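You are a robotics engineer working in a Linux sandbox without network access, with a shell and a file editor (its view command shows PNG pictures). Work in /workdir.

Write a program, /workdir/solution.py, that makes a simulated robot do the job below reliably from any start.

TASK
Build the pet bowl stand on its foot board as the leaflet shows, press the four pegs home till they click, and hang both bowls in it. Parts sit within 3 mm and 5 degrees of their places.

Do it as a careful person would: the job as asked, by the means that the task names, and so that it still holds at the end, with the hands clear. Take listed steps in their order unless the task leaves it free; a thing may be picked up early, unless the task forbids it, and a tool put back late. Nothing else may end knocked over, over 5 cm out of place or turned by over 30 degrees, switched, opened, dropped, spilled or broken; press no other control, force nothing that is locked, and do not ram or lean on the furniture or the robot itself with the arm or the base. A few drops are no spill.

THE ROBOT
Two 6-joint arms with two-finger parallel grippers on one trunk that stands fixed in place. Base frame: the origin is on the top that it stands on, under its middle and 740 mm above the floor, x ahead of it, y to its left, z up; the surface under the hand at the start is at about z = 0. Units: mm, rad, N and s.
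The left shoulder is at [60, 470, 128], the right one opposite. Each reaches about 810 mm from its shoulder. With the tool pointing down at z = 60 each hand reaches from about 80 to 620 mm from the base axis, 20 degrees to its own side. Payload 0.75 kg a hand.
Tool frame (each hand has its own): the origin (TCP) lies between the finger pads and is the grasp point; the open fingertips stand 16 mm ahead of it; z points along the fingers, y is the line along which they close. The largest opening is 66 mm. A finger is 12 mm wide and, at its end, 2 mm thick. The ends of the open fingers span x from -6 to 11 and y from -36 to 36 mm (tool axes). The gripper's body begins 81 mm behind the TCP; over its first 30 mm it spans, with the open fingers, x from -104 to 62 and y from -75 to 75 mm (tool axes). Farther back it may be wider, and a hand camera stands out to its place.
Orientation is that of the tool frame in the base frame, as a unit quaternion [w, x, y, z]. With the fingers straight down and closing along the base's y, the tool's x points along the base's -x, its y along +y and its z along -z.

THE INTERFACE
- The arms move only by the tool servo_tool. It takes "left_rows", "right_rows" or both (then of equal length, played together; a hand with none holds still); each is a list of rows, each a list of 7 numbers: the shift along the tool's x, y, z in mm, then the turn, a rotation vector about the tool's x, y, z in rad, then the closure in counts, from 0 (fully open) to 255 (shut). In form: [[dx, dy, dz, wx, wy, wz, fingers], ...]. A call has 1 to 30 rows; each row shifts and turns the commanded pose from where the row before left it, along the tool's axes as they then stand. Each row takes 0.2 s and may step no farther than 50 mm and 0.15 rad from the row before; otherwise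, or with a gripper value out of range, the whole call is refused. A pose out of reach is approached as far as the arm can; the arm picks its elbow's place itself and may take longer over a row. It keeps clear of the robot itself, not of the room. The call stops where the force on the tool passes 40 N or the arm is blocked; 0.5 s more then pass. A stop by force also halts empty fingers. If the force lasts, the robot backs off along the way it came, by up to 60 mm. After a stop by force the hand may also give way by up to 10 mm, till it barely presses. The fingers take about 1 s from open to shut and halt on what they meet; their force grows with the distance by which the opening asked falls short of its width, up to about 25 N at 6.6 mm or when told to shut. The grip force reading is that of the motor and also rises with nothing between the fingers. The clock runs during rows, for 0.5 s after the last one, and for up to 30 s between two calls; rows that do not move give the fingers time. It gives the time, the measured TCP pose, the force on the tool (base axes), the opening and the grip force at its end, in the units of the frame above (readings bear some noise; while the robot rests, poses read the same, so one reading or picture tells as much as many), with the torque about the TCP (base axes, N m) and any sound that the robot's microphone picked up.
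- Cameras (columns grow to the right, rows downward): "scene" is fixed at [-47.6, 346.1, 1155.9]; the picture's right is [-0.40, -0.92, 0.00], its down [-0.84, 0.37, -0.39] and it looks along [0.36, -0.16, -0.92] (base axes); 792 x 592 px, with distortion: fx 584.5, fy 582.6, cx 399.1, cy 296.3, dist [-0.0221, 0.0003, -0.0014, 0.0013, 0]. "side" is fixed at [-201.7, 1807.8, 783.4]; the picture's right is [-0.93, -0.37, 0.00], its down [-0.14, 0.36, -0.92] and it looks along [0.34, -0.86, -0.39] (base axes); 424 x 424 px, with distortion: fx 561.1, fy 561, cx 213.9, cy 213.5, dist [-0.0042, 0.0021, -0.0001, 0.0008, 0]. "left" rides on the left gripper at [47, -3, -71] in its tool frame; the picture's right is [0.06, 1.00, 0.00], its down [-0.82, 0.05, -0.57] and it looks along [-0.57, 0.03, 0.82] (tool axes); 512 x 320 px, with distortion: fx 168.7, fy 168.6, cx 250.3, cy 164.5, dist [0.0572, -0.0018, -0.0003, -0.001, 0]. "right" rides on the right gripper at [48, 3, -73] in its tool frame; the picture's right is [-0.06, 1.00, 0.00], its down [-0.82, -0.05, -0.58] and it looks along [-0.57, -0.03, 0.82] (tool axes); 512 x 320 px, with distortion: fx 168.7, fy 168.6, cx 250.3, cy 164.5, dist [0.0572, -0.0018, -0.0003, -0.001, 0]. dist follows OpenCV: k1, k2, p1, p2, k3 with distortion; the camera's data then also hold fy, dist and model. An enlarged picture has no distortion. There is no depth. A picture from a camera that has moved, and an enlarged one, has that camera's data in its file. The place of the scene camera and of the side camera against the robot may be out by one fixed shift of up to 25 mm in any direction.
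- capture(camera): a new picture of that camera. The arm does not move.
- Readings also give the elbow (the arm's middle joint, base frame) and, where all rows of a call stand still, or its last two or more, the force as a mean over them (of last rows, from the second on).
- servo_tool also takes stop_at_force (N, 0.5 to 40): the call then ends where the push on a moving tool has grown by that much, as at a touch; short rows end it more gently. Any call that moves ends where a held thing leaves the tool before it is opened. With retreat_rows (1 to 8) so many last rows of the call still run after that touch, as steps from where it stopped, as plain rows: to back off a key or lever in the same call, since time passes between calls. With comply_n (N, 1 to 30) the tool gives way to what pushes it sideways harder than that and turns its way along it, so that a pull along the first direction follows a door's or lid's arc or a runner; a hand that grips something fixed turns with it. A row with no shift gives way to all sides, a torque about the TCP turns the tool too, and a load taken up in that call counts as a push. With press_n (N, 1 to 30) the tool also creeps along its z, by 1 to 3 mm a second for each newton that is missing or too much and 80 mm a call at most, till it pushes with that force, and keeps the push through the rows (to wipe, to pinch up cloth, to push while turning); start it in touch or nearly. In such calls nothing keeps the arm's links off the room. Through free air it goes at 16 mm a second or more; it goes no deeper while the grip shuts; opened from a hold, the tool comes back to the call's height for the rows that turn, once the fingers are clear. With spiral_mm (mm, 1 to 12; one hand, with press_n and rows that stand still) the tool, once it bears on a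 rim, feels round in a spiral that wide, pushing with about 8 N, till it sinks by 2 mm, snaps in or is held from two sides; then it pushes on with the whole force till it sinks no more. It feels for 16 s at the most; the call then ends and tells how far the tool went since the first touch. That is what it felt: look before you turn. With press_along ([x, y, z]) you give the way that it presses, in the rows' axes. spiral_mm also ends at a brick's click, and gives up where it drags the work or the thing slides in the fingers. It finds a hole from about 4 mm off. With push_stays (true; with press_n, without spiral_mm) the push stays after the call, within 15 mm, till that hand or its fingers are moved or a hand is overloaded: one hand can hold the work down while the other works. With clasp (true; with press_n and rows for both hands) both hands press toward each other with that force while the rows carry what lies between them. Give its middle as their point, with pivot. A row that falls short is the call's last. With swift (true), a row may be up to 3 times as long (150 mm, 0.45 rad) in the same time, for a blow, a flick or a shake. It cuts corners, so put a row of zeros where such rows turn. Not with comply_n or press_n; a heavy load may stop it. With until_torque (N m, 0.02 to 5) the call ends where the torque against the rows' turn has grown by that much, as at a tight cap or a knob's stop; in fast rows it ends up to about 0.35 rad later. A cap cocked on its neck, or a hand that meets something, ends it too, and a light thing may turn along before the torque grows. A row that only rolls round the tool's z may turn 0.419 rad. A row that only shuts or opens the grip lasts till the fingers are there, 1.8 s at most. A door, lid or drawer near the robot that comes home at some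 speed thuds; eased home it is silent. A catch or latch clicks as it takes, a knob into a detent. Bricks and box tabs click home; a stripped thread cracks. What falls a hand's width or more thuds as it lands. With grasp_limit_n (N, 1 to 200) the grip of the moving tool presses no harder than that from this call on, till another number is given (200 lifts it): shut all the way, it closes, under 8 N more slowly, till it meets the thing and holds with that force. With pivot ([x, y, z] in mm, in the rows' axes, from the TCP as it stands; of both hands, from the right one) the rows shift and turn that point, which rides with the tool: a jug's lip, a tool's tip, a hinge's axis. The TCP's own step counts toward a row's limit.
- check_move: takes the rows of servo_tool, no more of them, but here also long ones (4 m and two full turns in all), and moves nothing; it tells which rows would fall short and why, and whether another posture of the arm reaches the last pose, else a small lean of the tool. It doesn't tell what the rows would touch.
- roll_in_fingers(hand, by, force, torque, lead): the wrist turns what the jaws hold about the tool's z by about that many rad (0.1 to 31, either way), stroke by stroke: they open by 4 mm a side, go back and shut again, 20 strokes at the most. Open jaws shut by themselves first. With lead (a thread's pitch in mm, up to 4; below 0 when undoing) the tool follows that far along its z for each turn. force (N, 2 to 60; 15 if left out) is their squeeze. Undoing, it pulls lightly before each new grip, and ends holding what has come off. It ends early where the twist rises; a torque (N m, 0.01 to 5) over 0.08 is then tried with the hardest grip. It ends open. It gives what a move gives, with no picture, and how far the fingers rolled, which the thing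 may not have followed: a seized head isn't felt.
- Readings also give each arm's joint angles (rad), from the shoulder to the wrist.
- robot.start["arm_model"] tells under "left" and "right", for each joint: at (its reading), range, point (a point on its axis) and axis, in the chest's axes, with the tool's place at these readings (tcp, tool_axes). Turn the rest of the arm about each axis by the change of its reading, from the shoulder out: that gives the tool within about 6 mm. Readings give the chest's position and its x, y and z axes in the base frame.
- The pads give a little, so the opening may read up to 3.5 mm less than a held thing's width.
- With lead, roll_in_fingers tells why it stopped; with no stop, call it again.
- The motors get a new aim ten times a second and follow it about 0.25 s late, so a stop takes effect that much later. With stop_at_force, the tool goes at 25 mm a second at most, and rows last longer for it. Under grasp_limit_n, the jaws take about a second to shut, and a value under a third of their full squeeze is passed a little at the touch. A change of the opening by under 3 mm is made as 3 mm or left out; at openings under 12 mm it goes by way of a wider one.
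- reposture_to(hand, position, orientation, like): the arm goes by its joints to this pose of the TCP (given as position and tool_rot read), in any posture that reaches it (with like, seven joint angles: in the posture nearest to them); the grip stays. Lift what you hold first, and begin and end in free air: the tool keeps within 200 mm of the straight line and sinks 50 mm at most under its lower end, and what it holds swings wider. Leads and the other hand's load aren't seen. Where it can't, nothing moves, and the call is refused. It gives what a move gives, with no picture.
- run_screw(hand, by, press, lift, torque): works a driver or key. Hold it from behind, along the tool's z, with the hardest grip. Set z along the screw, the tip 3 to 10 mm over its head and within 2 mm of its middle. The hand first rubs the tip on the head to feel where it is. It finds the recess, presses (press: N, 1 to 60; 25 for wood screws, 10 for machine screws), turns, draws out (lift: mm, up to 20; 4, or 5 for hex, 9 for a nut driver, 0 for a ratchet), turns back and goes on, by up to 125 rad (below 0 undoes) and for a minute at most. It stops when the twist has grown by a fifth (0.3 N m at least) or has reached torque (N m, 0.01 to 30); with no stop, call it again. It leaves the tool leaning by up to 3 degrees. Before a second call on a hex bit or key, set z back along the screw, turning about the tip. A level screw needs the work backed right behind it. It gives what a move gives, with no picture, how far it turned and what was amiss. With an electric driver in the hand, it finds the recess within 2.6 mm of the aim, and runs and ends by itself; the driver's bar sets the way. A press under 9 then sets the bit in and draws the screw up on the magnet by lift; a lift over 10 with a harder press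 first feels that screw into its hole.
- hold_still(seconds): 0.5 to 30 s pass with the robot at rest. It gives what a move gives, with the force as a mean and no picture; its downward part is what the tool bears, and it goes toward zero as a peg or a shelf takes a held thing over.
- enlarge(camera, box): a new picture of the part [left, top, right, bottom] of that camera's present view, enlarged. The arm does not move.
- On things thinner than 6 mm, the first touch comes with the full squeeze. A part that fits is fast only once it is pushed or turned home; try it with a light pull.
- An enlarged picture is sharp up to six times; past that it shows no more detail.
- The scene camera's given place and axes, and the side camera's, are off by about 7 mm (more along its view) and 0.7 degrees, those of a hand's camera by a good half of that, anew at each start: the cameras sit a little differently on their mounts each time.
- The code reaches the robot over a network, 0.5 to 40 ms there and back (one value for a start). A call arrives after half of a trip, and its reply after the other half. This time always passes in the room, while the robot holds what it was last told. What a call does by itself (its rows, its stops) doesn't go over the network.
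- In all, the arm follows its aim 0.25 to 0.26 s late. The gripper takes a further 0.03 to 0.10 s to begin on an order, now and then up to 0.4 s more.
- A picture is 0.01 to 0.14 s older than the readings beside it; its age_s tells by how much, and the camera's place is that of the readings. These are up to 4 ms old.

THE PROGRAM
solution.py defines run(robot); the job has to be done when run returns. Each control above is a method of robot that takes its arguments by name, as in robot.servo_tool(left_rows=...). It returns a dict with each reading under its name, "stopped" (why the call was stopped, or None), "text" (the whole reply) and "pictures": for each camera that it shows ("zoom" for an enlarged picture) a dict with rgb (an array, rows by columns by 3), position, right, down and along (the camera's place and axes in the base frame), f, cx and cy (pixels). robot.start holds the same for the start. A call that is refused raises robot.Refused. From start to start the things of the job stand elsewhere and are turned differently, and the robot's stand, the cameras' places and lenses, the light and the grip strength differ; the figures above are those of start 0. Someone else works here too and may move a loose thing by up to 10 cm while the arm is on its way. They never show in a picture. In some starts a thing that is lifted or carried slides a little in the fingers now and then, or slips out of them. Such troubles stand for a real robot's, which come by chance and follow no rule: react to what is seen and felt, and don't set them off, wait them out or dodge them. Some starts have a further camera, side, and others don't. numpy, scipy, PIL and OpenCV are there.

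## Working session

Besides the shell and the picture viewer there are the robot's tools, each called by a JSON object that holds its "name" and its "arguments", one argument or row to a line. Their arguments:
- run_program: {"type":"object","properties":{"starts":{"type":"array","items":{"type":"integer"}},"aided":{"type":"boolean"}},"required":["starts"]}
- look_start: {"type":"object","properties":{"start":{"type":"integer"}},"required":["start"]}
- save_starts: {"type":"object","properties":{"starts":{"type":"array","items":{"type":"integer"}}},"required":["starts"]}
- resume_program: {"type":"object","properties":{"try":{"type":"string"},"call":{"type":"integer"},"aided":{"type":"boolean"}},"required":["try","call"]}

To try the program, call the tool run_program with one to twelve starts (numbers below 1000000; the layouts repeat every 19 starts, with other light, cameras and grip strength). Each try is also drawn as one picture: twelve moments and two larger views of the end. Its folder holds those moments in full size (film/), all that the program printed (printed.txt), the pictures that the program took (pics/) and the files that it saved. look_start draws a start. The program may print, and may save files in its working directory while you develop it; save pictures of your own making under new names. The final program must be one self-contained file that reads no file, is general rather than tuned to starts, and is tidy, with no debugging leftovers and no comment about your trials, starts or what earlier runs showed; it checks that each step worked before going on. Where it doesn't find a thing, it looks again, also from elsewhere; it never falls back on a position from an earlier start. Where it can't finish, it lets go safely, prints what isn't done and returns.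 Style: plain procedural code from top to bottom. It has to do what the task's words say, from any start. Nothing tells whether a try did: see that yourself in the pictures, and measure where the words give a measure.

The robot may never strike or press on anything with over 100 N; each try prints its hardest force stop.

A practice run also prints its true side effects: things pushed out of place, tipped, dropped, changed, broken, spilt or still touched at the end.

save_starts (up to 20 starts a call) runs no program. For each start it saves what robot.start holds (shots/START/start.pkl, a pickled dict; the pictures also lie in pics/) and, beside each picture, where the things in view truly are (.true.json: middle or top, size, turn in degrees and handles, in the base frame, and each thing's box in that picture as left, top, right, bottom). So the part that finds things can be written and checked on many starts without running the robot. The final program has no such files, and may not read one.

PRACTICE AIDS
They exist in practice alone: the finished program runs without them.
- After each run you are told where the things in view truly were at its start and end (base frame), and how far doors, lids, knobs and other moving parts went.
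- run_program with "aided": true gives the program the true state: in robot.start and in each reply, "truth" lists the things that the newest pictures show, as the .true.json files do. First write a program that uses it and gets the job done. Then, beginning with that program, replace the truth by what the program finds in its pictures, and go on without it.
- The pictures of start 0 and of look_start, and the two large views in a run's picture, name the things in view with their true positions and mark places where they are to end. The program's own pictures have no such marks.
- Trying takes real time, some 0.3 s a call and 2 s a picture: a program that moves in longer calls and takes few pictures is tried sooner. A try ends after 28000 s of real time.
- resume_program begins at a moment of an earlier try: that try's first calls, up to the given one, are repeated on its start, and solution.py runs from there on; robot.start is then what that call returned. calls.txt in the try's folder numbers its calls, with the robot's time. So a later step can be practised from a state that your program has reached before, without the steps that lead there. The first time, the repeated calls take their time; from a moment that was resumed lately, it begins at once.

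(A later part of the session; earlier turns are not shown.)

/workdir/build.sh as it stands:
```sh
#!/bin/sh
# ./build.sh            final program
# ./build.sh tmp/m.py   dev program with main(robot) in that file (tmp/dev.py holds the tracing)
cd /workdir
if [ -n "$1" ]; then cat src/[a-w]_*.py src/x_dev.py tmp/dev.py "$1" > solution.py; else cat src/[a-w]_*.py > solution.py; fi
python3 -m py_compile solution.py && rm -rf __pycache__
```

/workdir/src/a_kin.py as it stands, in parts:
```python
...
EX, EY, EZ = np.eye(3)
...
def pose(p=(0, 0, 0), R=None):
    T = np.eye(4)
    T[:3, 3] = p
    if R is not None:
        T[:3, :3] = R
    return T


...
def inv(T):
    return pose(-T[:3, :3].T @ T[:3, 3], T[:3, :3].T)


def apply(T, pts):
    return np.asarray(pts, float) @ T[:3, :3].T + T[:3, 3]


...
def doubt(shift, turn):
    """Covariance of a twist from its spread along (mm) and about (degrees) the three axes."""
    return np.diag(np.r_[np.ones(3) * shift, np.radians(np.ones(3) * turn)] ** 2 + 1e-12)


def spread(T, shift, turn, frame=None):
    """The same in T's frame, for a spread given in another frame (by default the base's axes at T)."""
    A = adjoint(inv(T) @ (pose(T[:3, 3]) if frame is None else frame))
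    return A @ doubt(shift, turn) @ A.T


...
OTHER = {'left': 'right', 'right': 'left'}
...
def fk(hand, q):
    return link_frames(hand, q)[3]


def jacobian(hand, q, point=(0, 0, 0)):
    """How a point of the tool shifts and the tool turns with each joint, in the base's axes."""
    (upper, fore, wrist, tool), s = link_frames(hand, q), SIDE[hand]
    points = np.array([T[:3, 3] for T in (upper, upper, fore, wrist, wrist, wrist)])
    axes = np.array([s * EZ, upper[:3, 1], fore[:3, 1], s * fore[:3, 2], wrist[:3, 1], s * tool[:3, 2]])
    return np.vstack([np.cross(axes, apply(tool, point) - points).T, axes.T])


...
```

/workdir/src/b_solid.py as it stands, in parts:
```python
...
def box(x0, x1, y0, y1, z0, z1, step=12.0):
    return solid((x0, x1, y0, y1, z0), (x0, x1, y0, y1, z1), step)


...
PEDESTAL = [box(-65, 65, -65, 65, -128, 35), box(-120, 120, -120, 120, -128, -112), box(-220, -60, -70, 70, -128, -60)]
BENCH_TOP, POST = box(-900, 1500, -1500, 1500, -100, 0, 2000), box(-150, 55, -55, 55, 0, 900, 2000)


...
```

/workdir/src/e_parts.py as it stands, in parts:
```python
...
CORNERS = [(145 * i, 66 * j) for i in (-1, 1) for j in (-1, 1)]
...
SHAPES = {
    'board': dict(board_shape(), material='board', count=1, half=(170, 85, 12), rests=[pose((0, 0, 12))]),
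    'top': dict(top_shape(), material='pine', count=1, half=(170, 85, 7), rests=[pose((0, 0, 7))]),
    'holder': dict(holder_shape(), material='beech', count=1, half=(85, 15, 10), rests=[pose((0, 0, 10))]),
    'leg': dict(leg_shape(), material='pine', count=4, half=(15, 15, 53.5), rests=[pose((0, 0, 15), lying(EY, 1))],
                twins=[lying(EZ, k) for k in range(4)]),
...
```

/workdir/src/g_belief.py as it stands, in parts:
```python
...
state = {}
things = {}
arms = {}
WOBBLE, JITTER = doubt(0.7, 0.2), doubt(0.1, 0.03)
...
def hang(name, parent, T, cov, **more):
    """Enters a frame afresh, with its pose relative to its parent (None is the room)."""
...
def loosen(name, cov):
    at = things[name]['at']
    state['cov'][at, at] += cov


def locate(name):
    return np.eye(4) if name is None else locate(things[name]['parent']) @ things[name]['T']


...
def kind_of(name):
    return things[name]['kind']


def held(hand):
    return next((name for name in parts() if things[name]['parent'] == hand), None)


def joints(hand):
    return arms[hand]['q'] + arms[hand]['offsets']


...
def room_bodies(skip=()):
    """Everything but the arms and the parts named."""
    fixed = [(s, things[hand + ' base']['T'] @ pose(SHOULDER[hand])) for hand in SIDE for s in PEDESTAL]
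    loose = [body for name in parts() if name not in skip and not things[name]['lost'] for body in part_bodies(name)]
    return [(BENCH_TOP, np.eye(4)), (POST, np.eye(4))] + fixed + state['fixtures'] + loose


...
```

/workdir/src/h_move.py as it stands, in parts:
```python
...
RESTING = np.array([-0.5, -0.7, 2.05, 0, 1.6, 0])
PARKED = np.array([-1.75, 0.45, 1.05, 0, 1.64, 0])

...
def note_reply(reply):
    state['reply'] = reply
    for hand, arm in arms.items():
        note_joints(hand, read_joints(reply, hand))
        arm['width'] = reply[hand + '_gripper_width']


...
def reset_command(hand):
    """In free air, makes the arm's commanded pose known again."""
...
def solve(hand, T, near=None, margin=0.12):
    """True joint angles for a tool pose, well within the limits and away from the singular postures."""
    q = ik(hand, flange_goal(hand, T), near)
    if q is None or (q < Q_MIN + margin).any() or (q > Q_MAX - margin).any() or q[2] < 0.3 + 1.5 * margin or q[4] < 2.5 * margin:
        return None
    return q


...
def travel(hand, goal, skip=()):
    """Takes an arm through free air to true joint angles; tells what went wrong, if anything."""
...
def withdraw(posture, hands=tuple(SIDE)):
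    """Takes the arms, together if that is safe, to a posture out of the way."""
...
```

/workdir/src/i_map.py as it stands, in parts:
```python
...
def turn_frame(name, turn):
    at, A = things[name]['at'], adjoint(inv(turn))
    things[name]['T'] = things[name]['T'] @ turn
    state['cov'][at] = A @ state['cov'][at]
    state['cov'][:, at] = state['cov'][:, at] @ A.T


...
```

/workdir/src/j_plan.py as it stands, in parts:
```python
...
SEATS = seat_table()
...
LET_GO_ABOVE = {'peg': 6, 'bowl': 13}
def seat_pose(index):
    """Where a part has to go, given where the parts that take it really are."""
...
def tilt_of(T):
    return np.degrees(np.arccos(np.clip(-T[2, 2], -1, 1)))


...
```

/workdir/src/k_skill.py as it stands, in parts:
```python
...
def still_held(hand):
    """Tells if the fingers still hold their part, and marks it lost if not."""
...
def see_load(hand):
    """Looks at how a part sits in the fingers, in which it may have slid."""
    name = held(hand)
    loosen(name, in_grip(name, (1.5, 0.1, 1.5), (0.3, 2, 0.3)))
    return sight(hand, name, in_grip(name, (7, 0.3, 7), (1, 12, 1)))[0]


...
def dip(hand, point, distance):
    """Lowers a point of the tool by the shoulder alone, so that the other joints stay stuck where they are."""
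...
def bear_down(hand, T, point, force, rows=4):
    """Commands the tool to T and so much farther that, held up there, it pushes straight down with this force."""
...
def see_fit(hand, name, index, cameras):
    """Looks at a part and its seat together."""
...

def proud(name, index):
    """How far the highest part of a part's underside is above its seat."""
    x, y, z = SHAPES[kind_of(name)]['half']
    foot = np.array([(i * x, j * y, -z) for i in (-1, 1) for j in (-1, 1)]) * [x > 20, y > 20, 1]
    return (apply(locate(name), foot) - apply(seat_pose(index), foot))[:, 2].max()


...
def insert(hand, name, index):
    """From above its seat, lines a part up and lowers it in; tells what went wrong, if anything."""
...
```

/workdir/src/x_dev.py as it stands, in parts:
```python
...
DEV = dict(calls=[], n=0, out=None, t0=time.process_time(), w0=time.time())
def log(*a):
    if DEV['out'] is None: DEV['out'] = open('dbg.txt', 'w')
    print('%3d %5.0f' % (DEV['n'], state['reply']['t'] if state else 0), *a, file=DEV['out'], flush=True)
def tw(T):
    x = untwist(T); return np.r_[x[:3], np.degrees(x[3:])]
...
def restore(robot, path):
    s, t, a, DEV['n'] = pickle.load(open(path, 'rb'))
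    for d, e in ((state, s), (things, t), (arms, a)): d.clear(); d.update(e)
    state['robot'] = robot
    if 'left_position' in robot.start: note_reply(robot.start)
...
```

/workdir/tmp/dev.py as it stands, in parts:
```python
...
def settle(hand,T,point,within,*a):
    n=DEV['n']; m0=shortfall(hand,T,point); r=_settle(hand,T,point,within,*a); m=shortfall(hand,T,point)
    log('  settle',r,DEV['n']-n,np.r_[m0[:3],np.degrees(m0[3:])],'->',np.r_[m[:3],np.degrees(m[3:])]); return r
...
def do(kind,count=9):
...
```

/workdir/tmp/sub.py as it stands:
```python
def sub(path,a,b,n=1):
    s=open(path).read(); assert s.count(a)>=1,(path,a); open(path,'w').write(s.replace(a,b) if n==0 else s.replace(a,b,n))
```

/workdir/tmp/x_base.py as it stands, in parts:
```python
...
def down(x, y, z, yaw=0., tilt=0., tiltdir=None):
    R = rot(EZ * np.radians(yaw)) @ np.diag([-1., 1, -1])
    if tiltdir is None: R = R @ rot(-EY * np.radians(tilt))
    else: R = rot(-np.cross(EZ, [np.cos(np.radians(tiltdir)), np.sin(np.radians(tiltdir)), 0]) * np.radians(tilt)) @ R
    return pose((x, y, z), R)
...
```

View /workdir/tmp/o.png

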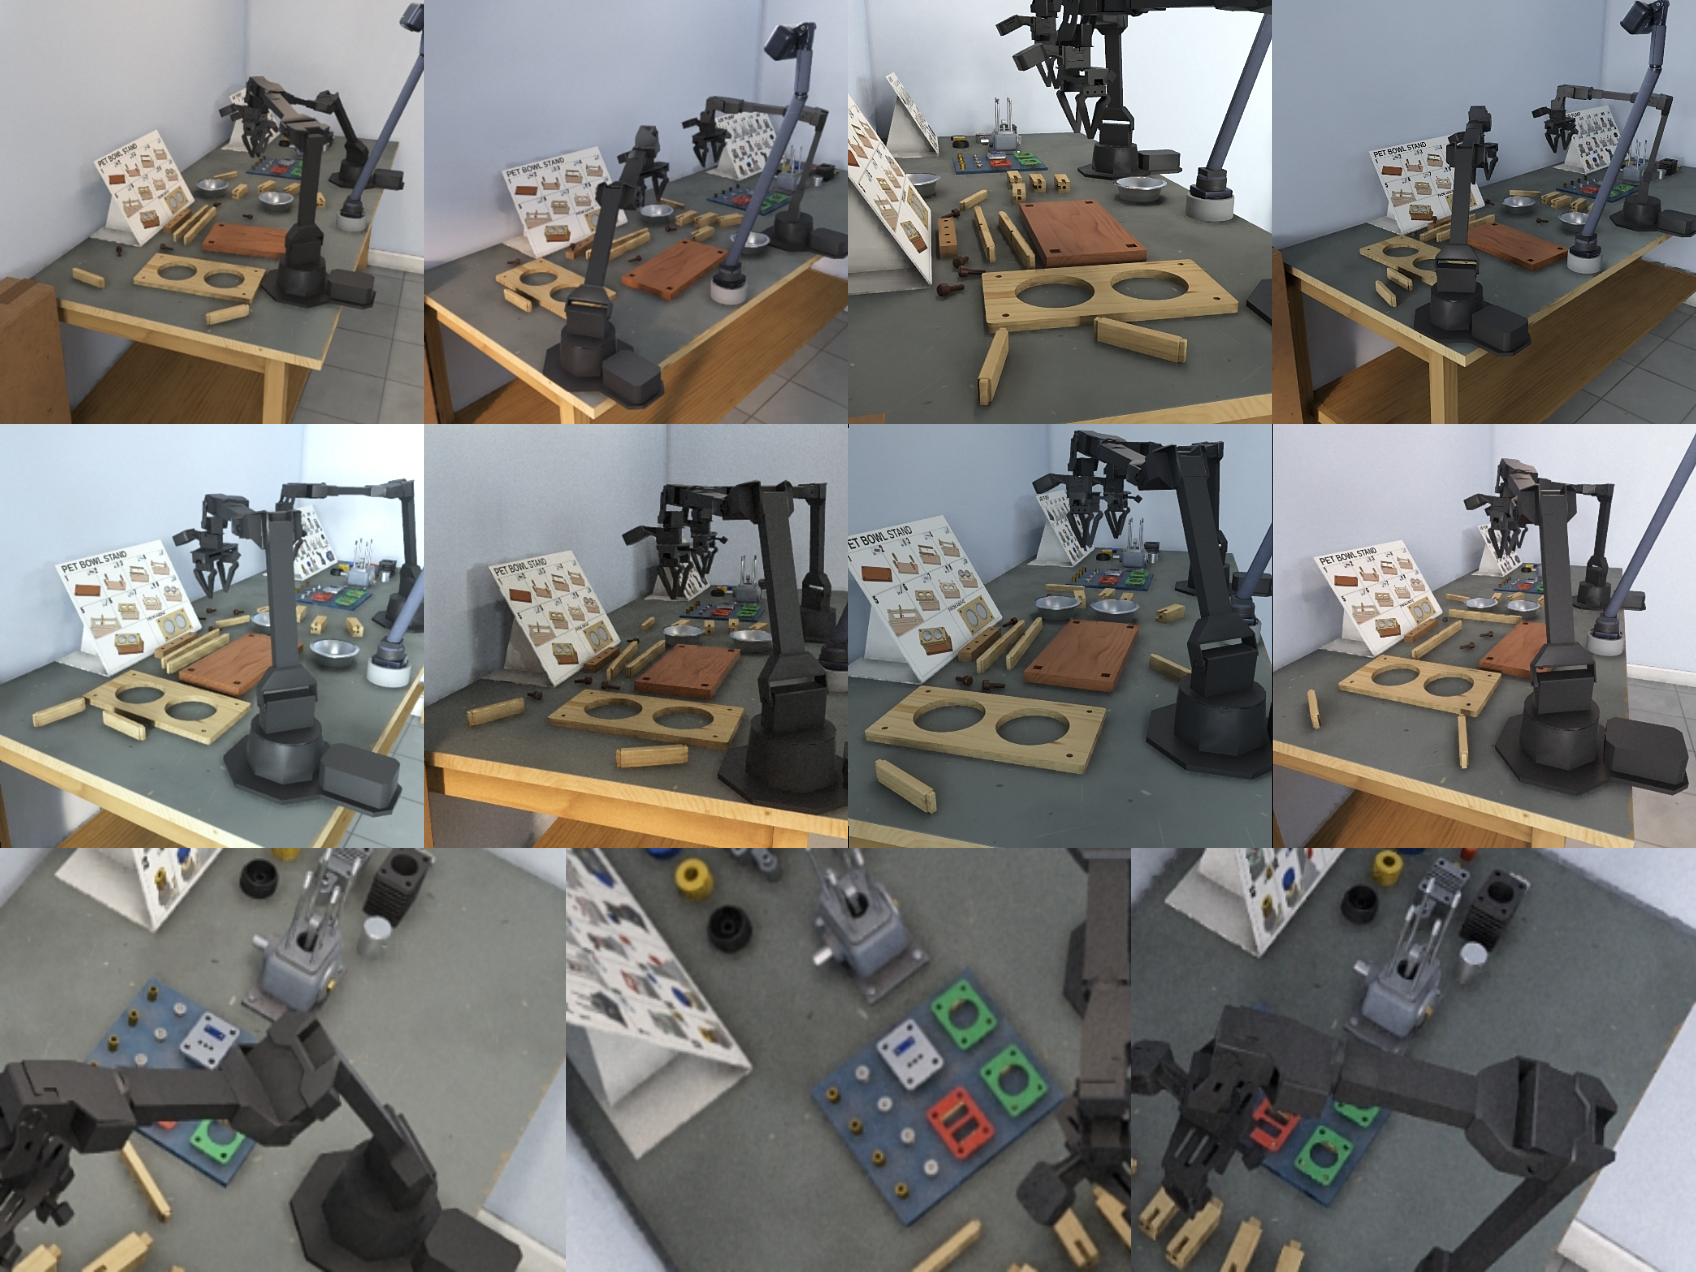

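```bash
cd /workdir; cat tmp/sub.py; python3 - <<'E'
import sys; sys.path.insert(0,'tmp')
from sub import sub
sub('src/h_move.py',"PARKED = np.array([-1.75, 0.45, 1.05, 0, 1.64, 0])","PARKED = np.array([-1.75, 0.3, 0.78, 0, 1.7, 0])")
sub('src/b_solid.py',"BENCH_TOP, POST = box(-900, 1500, -1500, 1500, -100, 0, 2000), box(-150, 55, -55, 55, 0, 900, 2000)",
"BENCH_TOP, POST = box(-900, 1500, -1500, 1500, -100, 0, 2000), box(-150, 55, -55, 55, 0, 900, 2000)\nNEXT_BENCH = box(60, 1500, -1500, -660, 0, 260, 2000)")
sub('src/g_belief.py',"return [(BENCH_TOP, np.eye(4)), (POST, np.eye(4))] + fixed","return [(s, np.eye(4)) for s in (BENCH_TOP, POST, NEXT_BENCH)] + fixed")
E
cat > tmp/m.py <<'E'
def main(robot):
    restore(robot,'/workdir/runs/017_start0/ck_247.pkl')
    do('long rail',6); do('end rail',6); do('cross rail',4)
E
./build.sh tmp/m.py
```

```text
def sub(path,a,b,n=1):
    s=open(path).read(); assert s.count(a)>=1,(path,a); open(path,'w').write(s.replace(a,b) if n==0 else s.replace(a,b,n))
```

{"name": "resume_program", "arguments": {
  "try": "017_start0",
  "call": 247
}}

```text
start 0: the program ran to its end; ended at 518 s after 180 calls; force stops 0; side effects: none; picture: runs/018_start0/film.png
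truly, at the start (base frame, mm): foot board middle [242.0, 259.0, 12.0], turned 8.0 degrees; stand leg middle [148.0, -167.0, 15.0], turned -148.0 degrees; stand leg middle [264.0, -237.0, 15.0], turned 175.0 degrees; stand leg middle [366.0, -225.0, 15.0], turned 175.0 degrees; stand leg middle [451.0, -144.0, 15.0], turned -173.0 degrees; long rail middle [468.0, 215.0, 14.0], turned -88.0 degrees; end rail middle [192.0, 694.0, 14.0], turned -135.0 degrees; long rail middle [505.0, 205.0, 14.0], turned -90.0 degrees; end rail middle [616.0, 666.0, 14.0], turned -11.0 degrees; narrow cross rail middle [574.0, -297.0, 10.0], turned -122.0 degrees; two-hole stand top middle [334.0, 531.0, 7.0], turned 4.0 degrees; steel pet bowl middle [285.0, -64.0, 20.0], turned 17.0 degrees; steel pet bowl middle [557.0, -112.0, 20.0], turned -99.0 degrees; dark peg middle [626.0, 483.0, 7.0], turned 62.0 degrees; dark peg middle [351.0, 69.0, 7.0], turned 24.0 degrees; dark peg middle [489.0, 5.0, 7.0], turned -50.0 degrees
truly, at the end (base frame, mm): foot board middle [242.0, 259.0, 12.0], turned 8.0 degrees; stand leg middle [396.0, 213.0, 61.0], turned 98.0 degrees; stand leg middle [89.0, 306.0, 61.0], turned -83.0 degrees; stand leg middle [377.0, 344.0, 61.0], turned -172.0 degrees; stand leg middle [105.0, 174.0, 61.0], turned 8.0 degrees; long rail middle [246.0, 193.0, 70.0], turned 8.0 degrees; end rail middle [387.0, 279.0, 100.0], turned 99.0 degrees; long rail middle [233.0, 325.0, 100.0], turned -172.0 degrees; end rail middle [96.0, 240.0, 102.0], turned -84.0 degrees; narrow cross rail middle [228.0, 261.0, 31.0], turned -81.0 degrees; two-hole stand top middle [334.0, 531.0, 7.0], turned 4.0 degrees; steel pet bowl middle [285.0, -64.0, 20.0], turned 17.0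 degrees; steel pet bowl middle [557.0, -112.0, 20.0], turned -99.0 degrees; dark peg middle [626.0, 483.0, 7.0], turned 62.0 degrees; dark peg middle [351.0, 69.0, 7.0], turned 24.0 degrees; dark peg middle [489.0, 5.0, 7.0], turned -50.0 degrees
cpu 13 wall 351
```

```bash
cd /workdir; grep -vE "  obs " runs/018_start0/dbg.txt | cut -c1-170 | grep -E "STEP|REPLY|dip|bear|feel|SEATED|turned|settle " | head -90
```

```text
247   308 STEP {'do': 'pick', 'hand': 'left', 'name': 'long rail 2', 'opening': 25, 'cost': np.float64(0.88952180172143), 'chain': [('left', 4)]}
254   319   settle True 1 [ 1.7 -0.4 -2.3 -0.3 -0.1 -0.2] -> [-0.6  0.6  0.4 -0.2 -0.2 -0.3]
257   321 STEP {'do': 'place', 'hand': 'left', 'seat': 6, 'opening': 41.0, 'cost': np.float64(4.052916916680107e-05), 'chain': [('left', 152)]}
267   331   settle True 3 [-2.  -0.8 -2.9 -0.1  0.1 -0.2] -> [-0.1  0.5 -0.7  0.2  0.  -0.1]
273   335   settle False 5 [-0.6  0.8 -0.7  0.1  0.   0. ] -> [ 0.9 -0.  -0.7  0.3  0.1  0.3]
274   337   dip 10.3 None [-0.   0.9 23.2 -1.4 -1.6 -0.3] F [-4.8, 3.1, -2.7]
275   338   bear 6 None [ 0.2 -1.8 19.7 -1.2 -0.9 -0.4] F [5.3, -4.0, 2.2]
276   341   bear 5 None [-0.3 -0.6  0.1  0.   0.1 -0.3] F [-1.4, -1.8, 14.2]
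281   345 SEATED [ 4.7 -0.2  3.   0.   0.3 -0.1]
281   345 STEP {'do': 'pick', 'hand': 'left', 'name': 'long rail 1', 'opening': 42, 'cost': np.float64(0.7587330902870175), 'chain': [('left', 6)]}
288   354   settle True 1 [ 1.8 -0.  -3.6 -0.1 -0.  -0. ] -> [-0.3 -0.5 -0.5 -0.1 -0.2 -0. ]
291   357 STEP {'do': 'place', 'hand': 'left', 'seat': 5, 'opening': 41.2, 'cost': np.float64(0.28044770358597537), 'chain': [('left', 152)]}
304   374   settle False 5 [ 2.6  3.  -1.5  0.3 -0.3  0. ] -> [-0.1  0.9 -1.4  0.5 -0.2 -0.1]
308   377   settle True 3 [ 1.1  2.5 -1.4  0.4 -0.3 -0.1] -> [-0.   0.2  0.3 -0.2  0.1  0.2]
309   378   dip 9.4 None [ 1.  -0.2 27.9  0.9 -0.2 -0.2] F [-1.4, 2.7, 12.6]
310   379   bear 6 None [-5.   1.  19.7  0.7  1.9  0.7] F [4.1, -1.8, 5.5]
311   382   bear 5 None [-5.   3.1 -5.2  0.4  1.8  0.9] F [3.4, -1.9, 4.1]
316   386 SEATED [-3.5  2.1 -6.3  1.4  2.3  1.1]
316   386 STEP {'do': 'pick', 'hand': 'left', 'name': 'end rail 2', 'opening': 42, 'cost': np.float64(0.00023361217452600095), 'chain': [('left', 0)]}
325   400   settle True 2 [-1.3  1.  -2.3 -0.1  0.2 -0.3] -> [-1.4 -0.1 -0.2  0.4 -0.1 -0.6]
328   403 STEP {'do': 'place', 'hand': 'left', 'seat': 8, 'opening': 40.8, 'cost': np.float64(0.0008109455229672247), 'chain': [('left', 60)]}
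339   414   settle True 4 [-1.5  0.1 -2.9  0.1  0.2 -0.2] -> [ 0.2 -0.4  0.8 -0.4 -0.2  0.2]
345   419   settle True 5 [ 0.1  1.1  0.7 -0.5 -0.3  0.1] -> [-0.2 -0.5 -0.5  0.2  0.2  0.2]
346   420   dip 10.3 None [ 0.9  0.2 21.4  1.3 -0.6 -0.1] F [-1.0, 0.2, 1.2]
347   423   bear 5 None [ 1.7  0.5 -1.1  0.7 -0.3 -0.2] F [2.7, -1.5, 14.4]
352   427 SEATED [ 0.7 -0.3 -0.1 -1.3 -0.3  0.1]
352   427 STEP {'do': 'pick', 'hand': 'left', 'name': 'end rail 1', 'opening': 42, 'cost': np.float64(0.3799290936254117), 'chain': [('left', 1)]}
359   435   settle True 1 [ 0.5  1.1 -2.7  0.1  0.2 -0.1] -> [ 0.2  0.3  0.5  0.3 -0.1 -0.1]
362   438 STEP {'do': 'place', 'hand': 'left', 'seat': 7, 'opening': 40.8, 'cost': np.float64(0.32479685801381764), 'chain': [('left', 60)]}
369   445   settle True 0 [-0.1 -0.4 -0.7  0.1 -0.2  0.2] -> [-0.1 -0.4 -0.7  0.1 -0.2  0.2]
370   445   settle True 0 [-0.1 -0.4 -0.5  0.1 -0.2  0.2] -> [-0.1 -0.4 -0.5  0.1 -0.2  0.2]
371   447   dip 10.0 None [ 1.6  0.  21.8  0.2 -2.4 -0.2] F [-0.5, 2.5, 4.7]
372   450   bear 5 None [-0.4 -0.2  4.4  0.3  0.3 -0.2] F [-0.3, -1.4, 20.7]
373   452   bear 12 None [ 2.4 -0.2  0.4  0.2 -0.2 -0.3] F [-3.1, -2.9, 17.4]
378   456 SEATED [ 0.2 -0.1  1.7 -1.8  1.2  0. ]
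378   456 STEP {'do': 'pick', 'hand': 'right', 'name': 'cross rail', 'opening': 42, 'cost': np.float64(1.3381181285921033), 'chain': [('right', 1), ('left', 1)]}
386   469   settle True 1 [ 0.4  0.7 -2.4  0.  -0.1 -0.1] -> [-0.1  0.7 -0.3  0.1 -0.2 -0.1]
389   472 STEP {'do': 'put down', 'hand': 'right', 'opening': 40.8, 'cost': np.float64(1.348292071775786), 'chain': [('right', 60), ('left', 0)]}
392   478   settle True 0 [ 0.4  0.7 -1.3 -0.1 -0.3  0. ] -> [ 0.4  0.7 -1.3 -0.1 -0.3  0. ]
393   479   dip 5.3 None
397   483 STEP {'do': 'pick', 'hand': 'left', 'name': 'cross rail', 'opening': 42, 'cost': np.float64(0.00047599297987087764), 'chain': [('left', 5)]}
406   498   settle True 2 [-0.1  1.7 -2.3  0.3 -0.2  0. ] -> [ 0.3 -0.1  0.5 -0.1 -0.5  0.1]
409   501 STEP {'do': 'place', 'hand': 'left', 'seat': 9, 'opening': 40.8, 'cost': np.float64(0.001838484489523901), 'chain': [('left', 60)]}
418   509   settle True 2 [-0.6  3.  -2.8  0.2  0.   0.2] -> [-0.1  0.1  1.  -0.4 -0.3  0.2]
420   510   settle True 1 [-0.1  1.8  0.8 -0.4 -0.5  0.2] -> [-0.1  0.   0.9 -0.3 -0.7  0. ]
421   511   dip 9.0 None [ 0.   0.1 14.7  1.4 -1.8 -0. ] F [1.2, -1.2, 5.9]
422   514   bear 5 None [ 1.2  0.9 -1.2  0.4 -0.7 -0.4] F [2.5, -0.9, 6.8]
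427   518 SEATED [ 2.   2.7 -0.4 -0.8  0.8  0.1]
```

View /workdir/runs/018_start0/film.png

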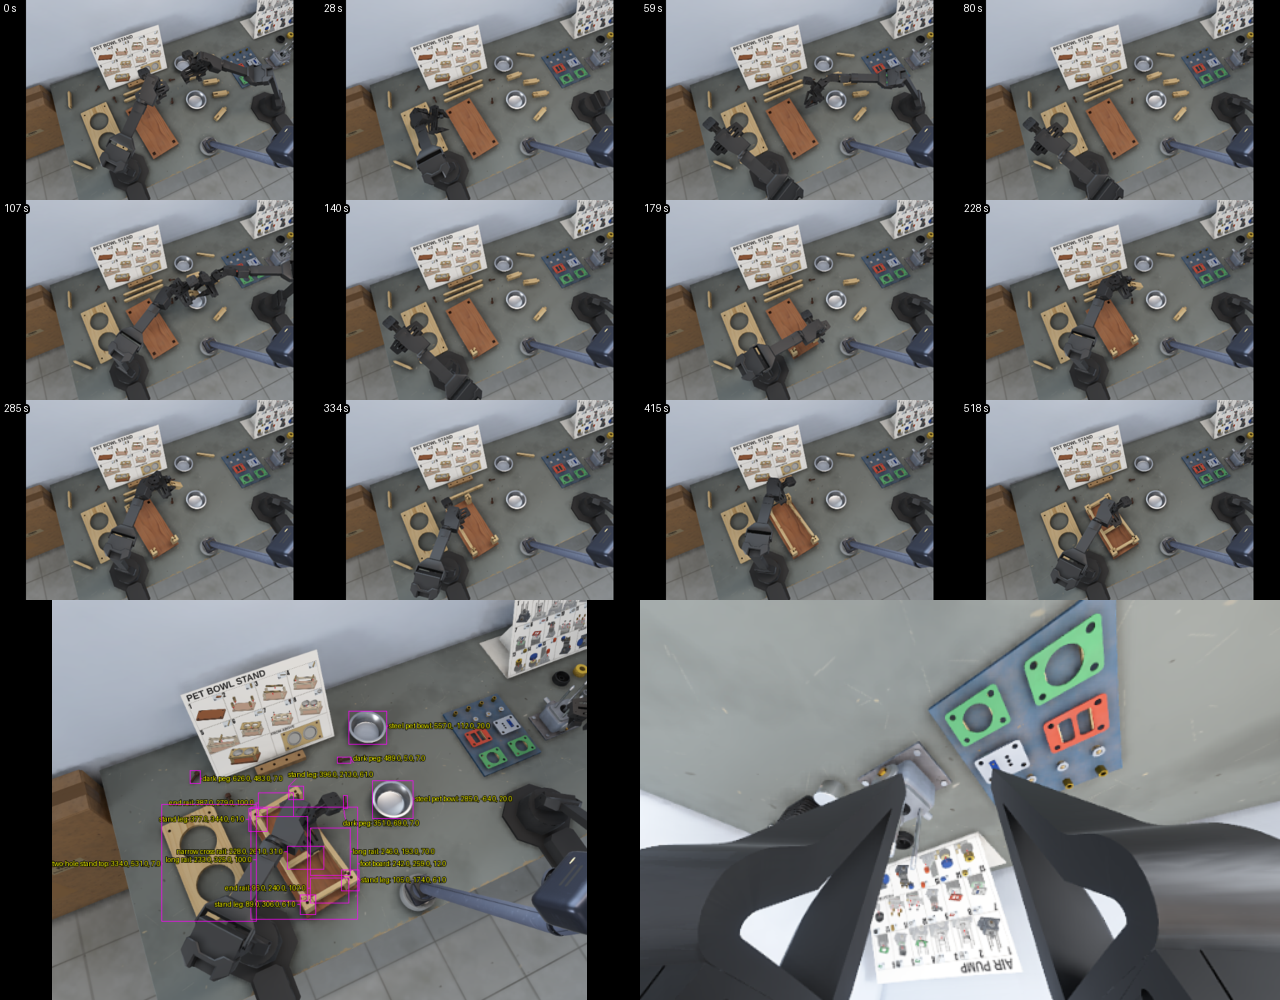

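```bash
cd /workdir; cat > tmp/mos.py <<'E'
import cv2,numpy as np,sys,glob
run=sys.argv[1]; ns=sys.argv[2:]; ims=[]
for n in ns:
    f=glob.glob(f'runs/{run}/dbg/{int(n):03d}.jpg') or glob.glob(f'runs/{run}/pics/{int(n):03d}_*.png'); im=cv2.imread(f[0])
    W,H=(960,600) if len(ns)<=4 else (640,400)
    k=min(W/im.shape[1],H/im.shape[0]); im=cv2.resize(im,None,fx=k,fy=k,interpolation=cv2.INTER_AREA); o=np.zeros((H,W,3),np.uint8); o[:im.shape[0],:im.shape[1]]=im[:H,:W]
    cv2.putText(o,n,(5,22),0,.7,(0,255,0),2); ims.append(o)
c=2 if len(ns)<=4 else 3
while len(ims)%c: ims.append(ims[0]*0)
cv2.imwrite('tmp/o.png',np.vstack([np.hstack(ims[i:i+c]) for i in range(0,len(ims),c)]))
E
sed -i 's/view\[.dbg.\]\[y:y + 1, x:x + 1\] = colour/view["dbg"][y:y + 2, x:x + 2] = colour/' src/x_dev.py
awk '$1>=257 && $1<=281' runs/018_start0/dbg.txt | grep obs | cut -c1-140; python3 tmp/mos.py 018_start0 263 264 268 280
```

```text
257   321    obs left  long rail 2 True 0.94 [-0.9  0.  -1.8  0.4 -0.2 -0.2] prior [1.8 0.6 2.  1.2 2.8 1.2]
257   321    obs left  long rail 1 True 0.95 [-0.4  0.1  0.5 -0.2 -0.1 -0. ] prior [0.5 0.5 0.5 0.2 0.2 0.1]
257   321    obs left  holder True 0.90 [ 0.   1.4 -0.6 -0.  -0.  -0.2] prior [0.4 0.3 0.5 0.2 0.2 0.2]
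259   325    obs left  long rail 2 True 0.86 [-0.1 -0.1 -0.7  0.1 -0.2 -0. ] prior [1.5 0.3 1.7 1.  2.  0.3]
259   325    obs left  board True 0.99 [ 0.   0.9 -0.5  0.1  0.   0. ] prior [1.1 1.  0.8 0.2 0.2 0.2]
259   325    obs left  top True 0.93 [ 0.1  0.1 -0.4 -0.1  0.2  0. ] prior [1.  0.6 1.1 0.2 0.2 0.2]
260   325    obs left  board True 0.99 [-0.  0. -0.  0. -0. -0.] prior [0.7 0.3 0.4 0.1 0.1 0.1]
260   325    obs left  long rail 2 True 0.86 [-0.  -0.  -0.1 -0.   0.   0. ] prior [0.4 0.2 0.5 0.9 0.2 0.1]
260   325    obs left  top True 0.93 [ 0.   0.2 -0.1 -0.   0.1  0.1] prior [0.2 0.3 0.3 0.1 0.1 0.1]
261   325    obs scene board True 0.93 [-0.  -0.   0.7 -0.2  0.1  0.1] prior [0.4 0.2 0.2 0.1 0.1 0.1]
261   325    obs scene leg 4 True 0.94 [ 0.9 -0.6 -0.7 -0.   0.1  0.1] prior [0.4 0.3 0.9 0.3 0.3 0.2]
261   325    obs scene long rail 2 True 0.91 [ 0.5  0.6 -0.1  0.2  0.1 -0.1] prior [0.5 0.4 0.5 0.8 0.2 0.1]
263   327    obs left  board True 0.98 [-0.   0.  -0.   0.  -0.  -0.1] prior [0.5 0.4 0.4 0.1 0.1 0.1]
263   327    obs left  leg 1 True 0.91 [ 0.3 -0.9 -0.4  0.2  0.   0. ] prior [0.5 0.4 0.8 0.2 0.2 0.2]
263   327    obs left  long rail 2 True 0.84 [-0.1 -0.1 -0.1 -0.2  0.   0.1] prior [0.2 0.2 0.3 0.6 0.2 0.1]
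263   327    obs left  top True 0.95 [ 0.2 -0.  -0.2  0.1  0.2  0.1] prior [0.4 0.3 0.4 0.1 0.1 0.1]
264   327    obs scene board True 0.94 [ 0.   0.1  0.6 -0.2  0.  -0. ] prior [0.2 0.1 0.2 0.1 0.1 0.1]
264   327    obs scene leg 4 True 0.95 [ 0.1 -0.1 -0.5 -0.1 -0.   0. ] prior [0.2 0.2 0.8 0.2 0.1 0.2]
264   327    obs scene long rail 2 True 0.94 [ 0.1 -0.   0.   0.2  0.  -0. ] prior [0.3 0.3 0.4 0.6 0.2 0.1]
268   331    obs left  board True 1.00 [-0.  -0.   0.  -0.  -0.1 -0.1] prior [0.5 0.4 0.4 0.1 0.1 0.1]
268   331    obs left  leg 1 True 0.96 [ 0.  -0.7  0.2  0.1 -0.   0. ] prior [0.5 0.3 0.5 0.1 0.2 0.2]
268   331    obs left  long rail 2 True 0.94 [-0.1 -0.  -0.  -0.1 -0.   0.1] prior [0.2 0.1 0.3 0.5 0.1 0.1]
280   345    obs left  board True 0.94 [-0.5  0.1 -0.5  0.  -0.3  0.1] prior [2.  1.9 1.  0.3 0.3 0.6]
280   345    obs left  leg 1 True 0.92 [-0.3  0.   0.9  0.3  0.5 -0.1] prior [1.7 1.6 0.7 1.5 1.5 0.7]
280   345    obs left  long rail 2 True 0.97 [ 4.2  0.1  3.4 -0.   0.1  0.2] prior [1.3 1.2 1.2 1.6 1.5 1.5]
281   345    obs scene board True 0.99 [-0.6  0.5  0.6 -0.2 -0.  -0.1] prior [0.9 0.9 0.2 0.1 0.  0.2]
281   345    obs scene leg 4 True 0.94 [-0.3  2.4 -0.  -0.2  0.   0.2] prior [1.5 1.5 0.8 1.5 1.5 0.7]
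281   345    obs scene long rail 2 True 0.92 [0.8 0.4 0.2 0.1 0.1 0.1] prior [0.6 0.4 0.8 1.1 0.4 0.2]
```

View /workdir/tmp/o.png

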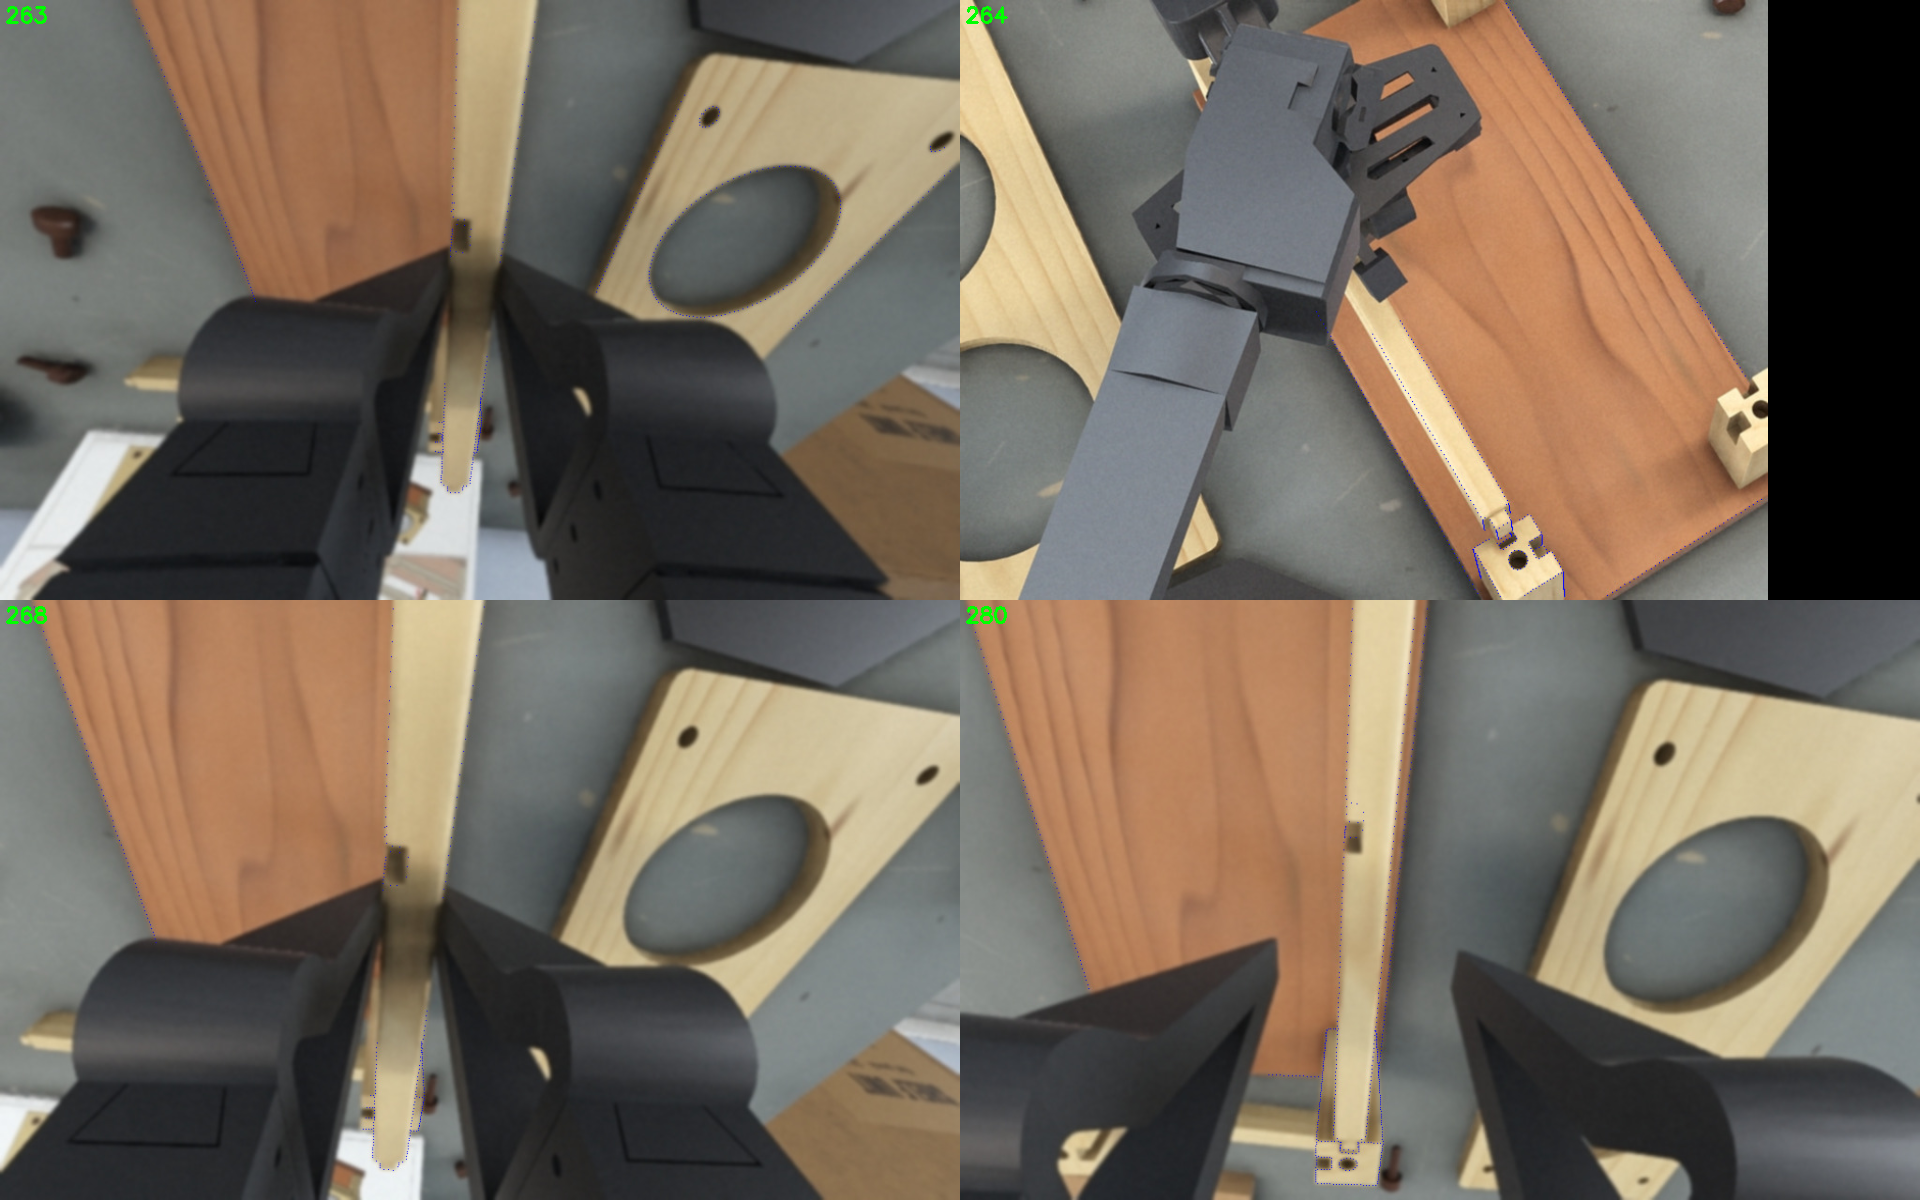

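```bash
cd /workdir; python3 - <<'E'
s=open('/workdir/src/k_skill.py').read()
a=s.index('def proud(')
s=s[:a]+'''def feet_of(kind):
    """The points of a part that have to find their way down."""
    x, _, z = SHAPES[kind]['half']
    level = [(3 - x, 0), (x - 3, 0)] if 'rail' in kind else CORNERS if kind == 'top' else [(0, 0)]
    return np.c_[level, np.full(len(level), -z)]


def proud(name, index):
    """How far each foot of a part is above where it belongs."""
    feet = feet_of(kind_of(name))
    return (apply(locate(name), feet) - apply(seat_pose(index), feet))[:, 2]


def over_seat(name, index, height, aside=(0, 0)):
    """The tool pose that holds a part so high above its seat."""
    return seat_pose(index) @ pose((*aside, height)) @ inv(things[name]['T'])


def reseat(index):
    """Forgets all about a built-in part but that it is in its seat, with the play that it has there."""
    seat, name = SEATS[index], state['seated'][index]
    if seat['kind'] == 'leg':
        cov = spread(seat['T'], (0.35, 0.35, 0.15), (0.7, 0.7, 0.8), seat['T'] @ pose(-45 * EZ))
    else:
        turn = np.degrees(1 / np.array(SHAPES[seat['kind']]['half']))
        cov = doubt((1.2, 1.2, 0.2), (0.2 * turn[1], 0.2 * turn[0], min(turn[0], 1.0)))
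    hang(name, 'board', seat['T'].copy(), cov)


def shaken(hand, index, shift):
    """Allows for what a touch may have moved."""
    loosen(hand, WOBBLE)
    loosen('board', spread(locate('board'), (shift, shift, 0), (0, 0, shift / 3)))
    for mate, _ in SEATS[index]['mates']:
        if mate:
            reseat(mate)


def feel_in(hand, width, force):
    """Presses straight down and feels round for the opening, then takes the push off."""
    row = [0, 0, 0, 0, 0, 0, arms[hand]['closure']]
    note_reply(state['robot'].servo_tool(**{hand + '_rows': [row] * 2}, press_n=force, spiral_mm=width,
                                         press_along=(-locate(hand)[2, :3]).tolist()))
    reset_command(hand)


def line_up(hand, name, index, aside):
    """Holds a part just above its seat, so that a dip brings it onto the opening; tells which foot sinks slowest."""
    kind, depth, length = kind_of(name), SEATS[index]['depth'], SHAPES[kind_of(name)]['half'][0]
    within = (0.6, 1.3, min(1.5, np.degrees(1.3 / length)), min(1.5, np.degrees(0.6 / length)))
    for cameras in ([(hand, 1), ('scene', 6)], [(hand, 4)]):
        see_fit(hand, name, index, cameras)
        q, feet = solve(hand, over_seat(name, index, depth, aside), joints(hand), 0.0), apply(things[name]['T'], feet_of(kind))
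        if q is None:
            return None
        levers = [max(120, -jacobian(hand, q, foot)[2, 1]) for foot in feet]
        q[1] -= 3.5 / min(levers)
        settle(hand, things[hand + ' base']['T'] @ fk(hand, q) @ things[hand]['T'], feet.mean(0), within)
    return int(np.argmin(levers))


def lower(hand, name, index, height):
    """Lets a part down in its seat, step by step, till it is at a height or sinks no more."""
    stalls = 0
    while stalls < 3 and proud(name, index).max() > height + 0.8 and proud(name, index).min() > height - 3:
        before = proud(name, index).mean()
        if slide(hand, over_seat(name, index, max(height - 1.5 - stalls, before - 9)), 0.1, free=False):
            break
        see_load(hand)
        stalls += proud(name, index).mean() > before - 1


def insert(hand, name, index):
    """From above its seat, lines a part up and lowers it in; tells what went wrong, if anything."""
    kind, depth, end = kind_of(name), SEATS[index]['depth'], LET_GO_ABOVE.get(kind_of(name), 0)
    rng, rail = np.random.default_rng(len(state['mishaps'])), 'rail' in kind
    entered = lambda: proud(name, index).max() < max(depth - 2.8, end + 1.5)
    for attempt in range(6):
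        aside = rng.normal(0, 0.5, 2) * (attempt > 0)
        trouble = slide(hand, over_seat(name, index, depth + 6, aside), 0.15, free=not attempt)
        if not still_held(hand):
            return 'slipped out'
        slowest = None if trouble else line_up(hand, name, index, aside)
        if slowest is None:
            return trouble or 'out of reach'
        foot = apply(things[name]['T'], feet_of(kind)[slowest])
        for _ in range(2):
            if not entered():
                dip(hand, foot, proud(name, index)[slowest] - max(depth - 4.5, end - 1))
        see_load(hand)
        if not entered() and (attempt > 1 or not rail):
            feel_in(hand, 4 if rail else 5, 3 if rail else 6)
            if not still_held(hand):
                return 'slipped out'
            shaken(hand, index, 2)
            see_load(hand)
            see_fit(hand, name, index, [(hand, 1), ('scene', 6)])
        if entered():
            lower(hand, name, index, end)
            for force in (8, 16) * (kind == 'leg'):
                if proud(name, index).max() > 1.2:
                    bear_down(hand, over_seat(name, index, 0), foot, force)
            if np.abs(proud(name, index) - end).max() < 2.2:
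                return None
        shaken(hand, index, 0.5)
    slide(hand, over_seat(name, index, depth + 30), 0.15, free=False)
    return 'does not go in'


def place(step):
    hand, index, name = step['hand'], step['seat'], held(step['hand'])
    turn_frame(name, step['turn'])
    withdraw(RESTING, [OTHER[hand]])
    trouble = travel(hand, solve(hand, over_seat(name, index, SEATS[index]['depth'] + 30), None, 0.03))
    if not still_held(hand):
        return 'slipped out'
    if trouble:
        return trouble
    see_load(hand)
    see_fit(hand, name, index, [(hand, 1), ('scene', 6)])
    trouble = insert(hand, name, index)
    if trouble:
        return trouble
    let_go(hand, step['opening'], 'board')
    state['seated'][index] = name
    shaken(hand, index, 0.7)
    reseat(index)
    see_fit(hand, name, index, [(hand, 1), ('scene', 6)])
    return None
'''
open('/workdir/src/k_skill.py','w').write(s)
E
cat >> tmp/dev.py <<'E'
def where(hand):
    n=held(hand); i=DEV.get('seat')
    return '' if n is None or i is None else (tw(inv(seat_pose(i))@locate(n)),proud(n,i),'F',state['reply'][hand+'_contact_force'])
_slide=slide
def slide(hand,*a,**k):
    r=_slide(hand,*a,**k)
    if k.get('free') is False: log('  lower',r,*where(hand))
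    return r
_lu,_lg,_sl=line_up,let_go,see_load
def line_up(hand,*a):
    r=_lu(hand,*a); log('  lined',a[-1],'tilt %.0f'%tilt_of(locate(hand)),*where(hand)); return r
def let_go(hand,*a):
    log('  letgo',*where(hand)); return _lg(hand,*a)
E
cat > tmp/m.py <<'E'
def main(robot):
    restore(robot,'/workdir/runs/017_start0/ck_247.pkl')
    do('long rail',6); do('end rail',6); do('cross rail',4); do('top',4)
E
./build.sh tmp/m.py
```

```text
(no output)
```

{"name": "resume_program", "arguments": {
  "try": "017_start0",
  "call": 247
}}

```text
start 0: the program ran to its end; ended at 638 s after 327 calls; force stops 0; side effects: none; picture: runs/019_start0/film.png
truly, at the start (base frame, mm): foot board middle [242.0, 259.0, 12.0], turned 8.0 degrees; stand leg middle [148.0, -167.0, 15.0], turned -148.0 degrees; stand leg middle [264.0, -237.0, 15.0], turned 175.0 degrees; stand leg middle [366.0, -225.0, 15.0], turned 175.0 degrees; stand leg middle [451.0, -144.0, 15.0], turned -173.0 degrees; long rail middle [468.0, 215.0, 14.0], turned -88.0 degrees; end rail middle [192.0, 694.0, 14.0], turned -135.0 degrees; long rail middle [505.0, 205.0, 14.0], turned -90.0 degrees; end rail middle [616.0, 666.0, 14.0], turned -11.0 degrees; narrow cross rail middle [574.0, -297.0, 10.0], turned -122.0 degrees; two-hole stand top middle [334.0, 531.0, 7.0], turned 4.0 degrees; steel pet bowl middle [285.0, -64.0, 20.0], turned 17.0 degrees; steel pet bowl middle [557.0, -112.0, 20.0], turned -99.0 degrees; dark peg middle [626.0, 483.0, 7.0], turned 62.0 degrees; dark peg middle [351.0, 69.0, 7.0], turned 24.0 degrees; dark peg middle [489.0, 5.0, 7.0], turned -50.0 degrees
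truly, at the end (base frame, mm): foot board middle [242.0, 259.0, 12.0], turned 7.0 degrees; stand leg middle [394.0, 212.0, 61.0], turned 97.0 degrees; stand leg middle [90.0, 305.0, 61.0], turned -83.0 degrees; stand leg middle [377.0, 343.0, 61.0], turned -173.0 degrees; stand leg middle [107.0, 175.0, 61.0], turned 7.0 degrees; long rail middle [148.0, -54.0, 14.0], turned -74.0 degrees; end rail middle [100.0, 229.0, 78.0], turned 97.0 degrees; long rail middle [234.0, 324.0, 100.0], turned -173.0 degrees; end rail middle [386.0, 277.0, 100.0], turned -83.0 degrees; narrow cross rail middle [574.0, -297.0, 10.0], turned -122.0 degrees; two-hole stand top middle [334.0, 531.0, 7.0], turned 4.0 degrees; steel pet bowl middle [285.0, -64.0, 20.0], turned 17.0 degrees; steel pet bowl middle [557.0, -112.0, 20.0], turned -99.0 degrees; dark peg middle [626.0, 483.0, 7.0], turned 62.0 degrees; dark peg middle [351.0, 69.0, 7.0], turned 24.0 degrees; dark peg middle [489.0, 5.0, 7.0], turned -50.0 degrees
long rail place does not go in
                                 ~~^^^^^^^^^^^^^^^^
  File "solution.py", line 2056, in do
    step=plan(kind,seats)
  File "solution.py", line 1582, in plan
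    goal_poses = [raised(P, LET_GO_ABOVE.get(kind, 0)) @ S for P in map(seat_pose, seats) for S in alike]
                                                                    ~~~^^^^^^^^^^^^^^^^^^
  File "solution.py", line 1423, in seat_pose
    found = np.array([apply(inv(board) @ locate(state['seated'][m]) @ inv(SEATS[m]['T']), p) for m, p in seat['mates']])
                                                ~~~~~~~~~~~~~~~^^^
KeyError: 5

cpu 19 wall 372
```

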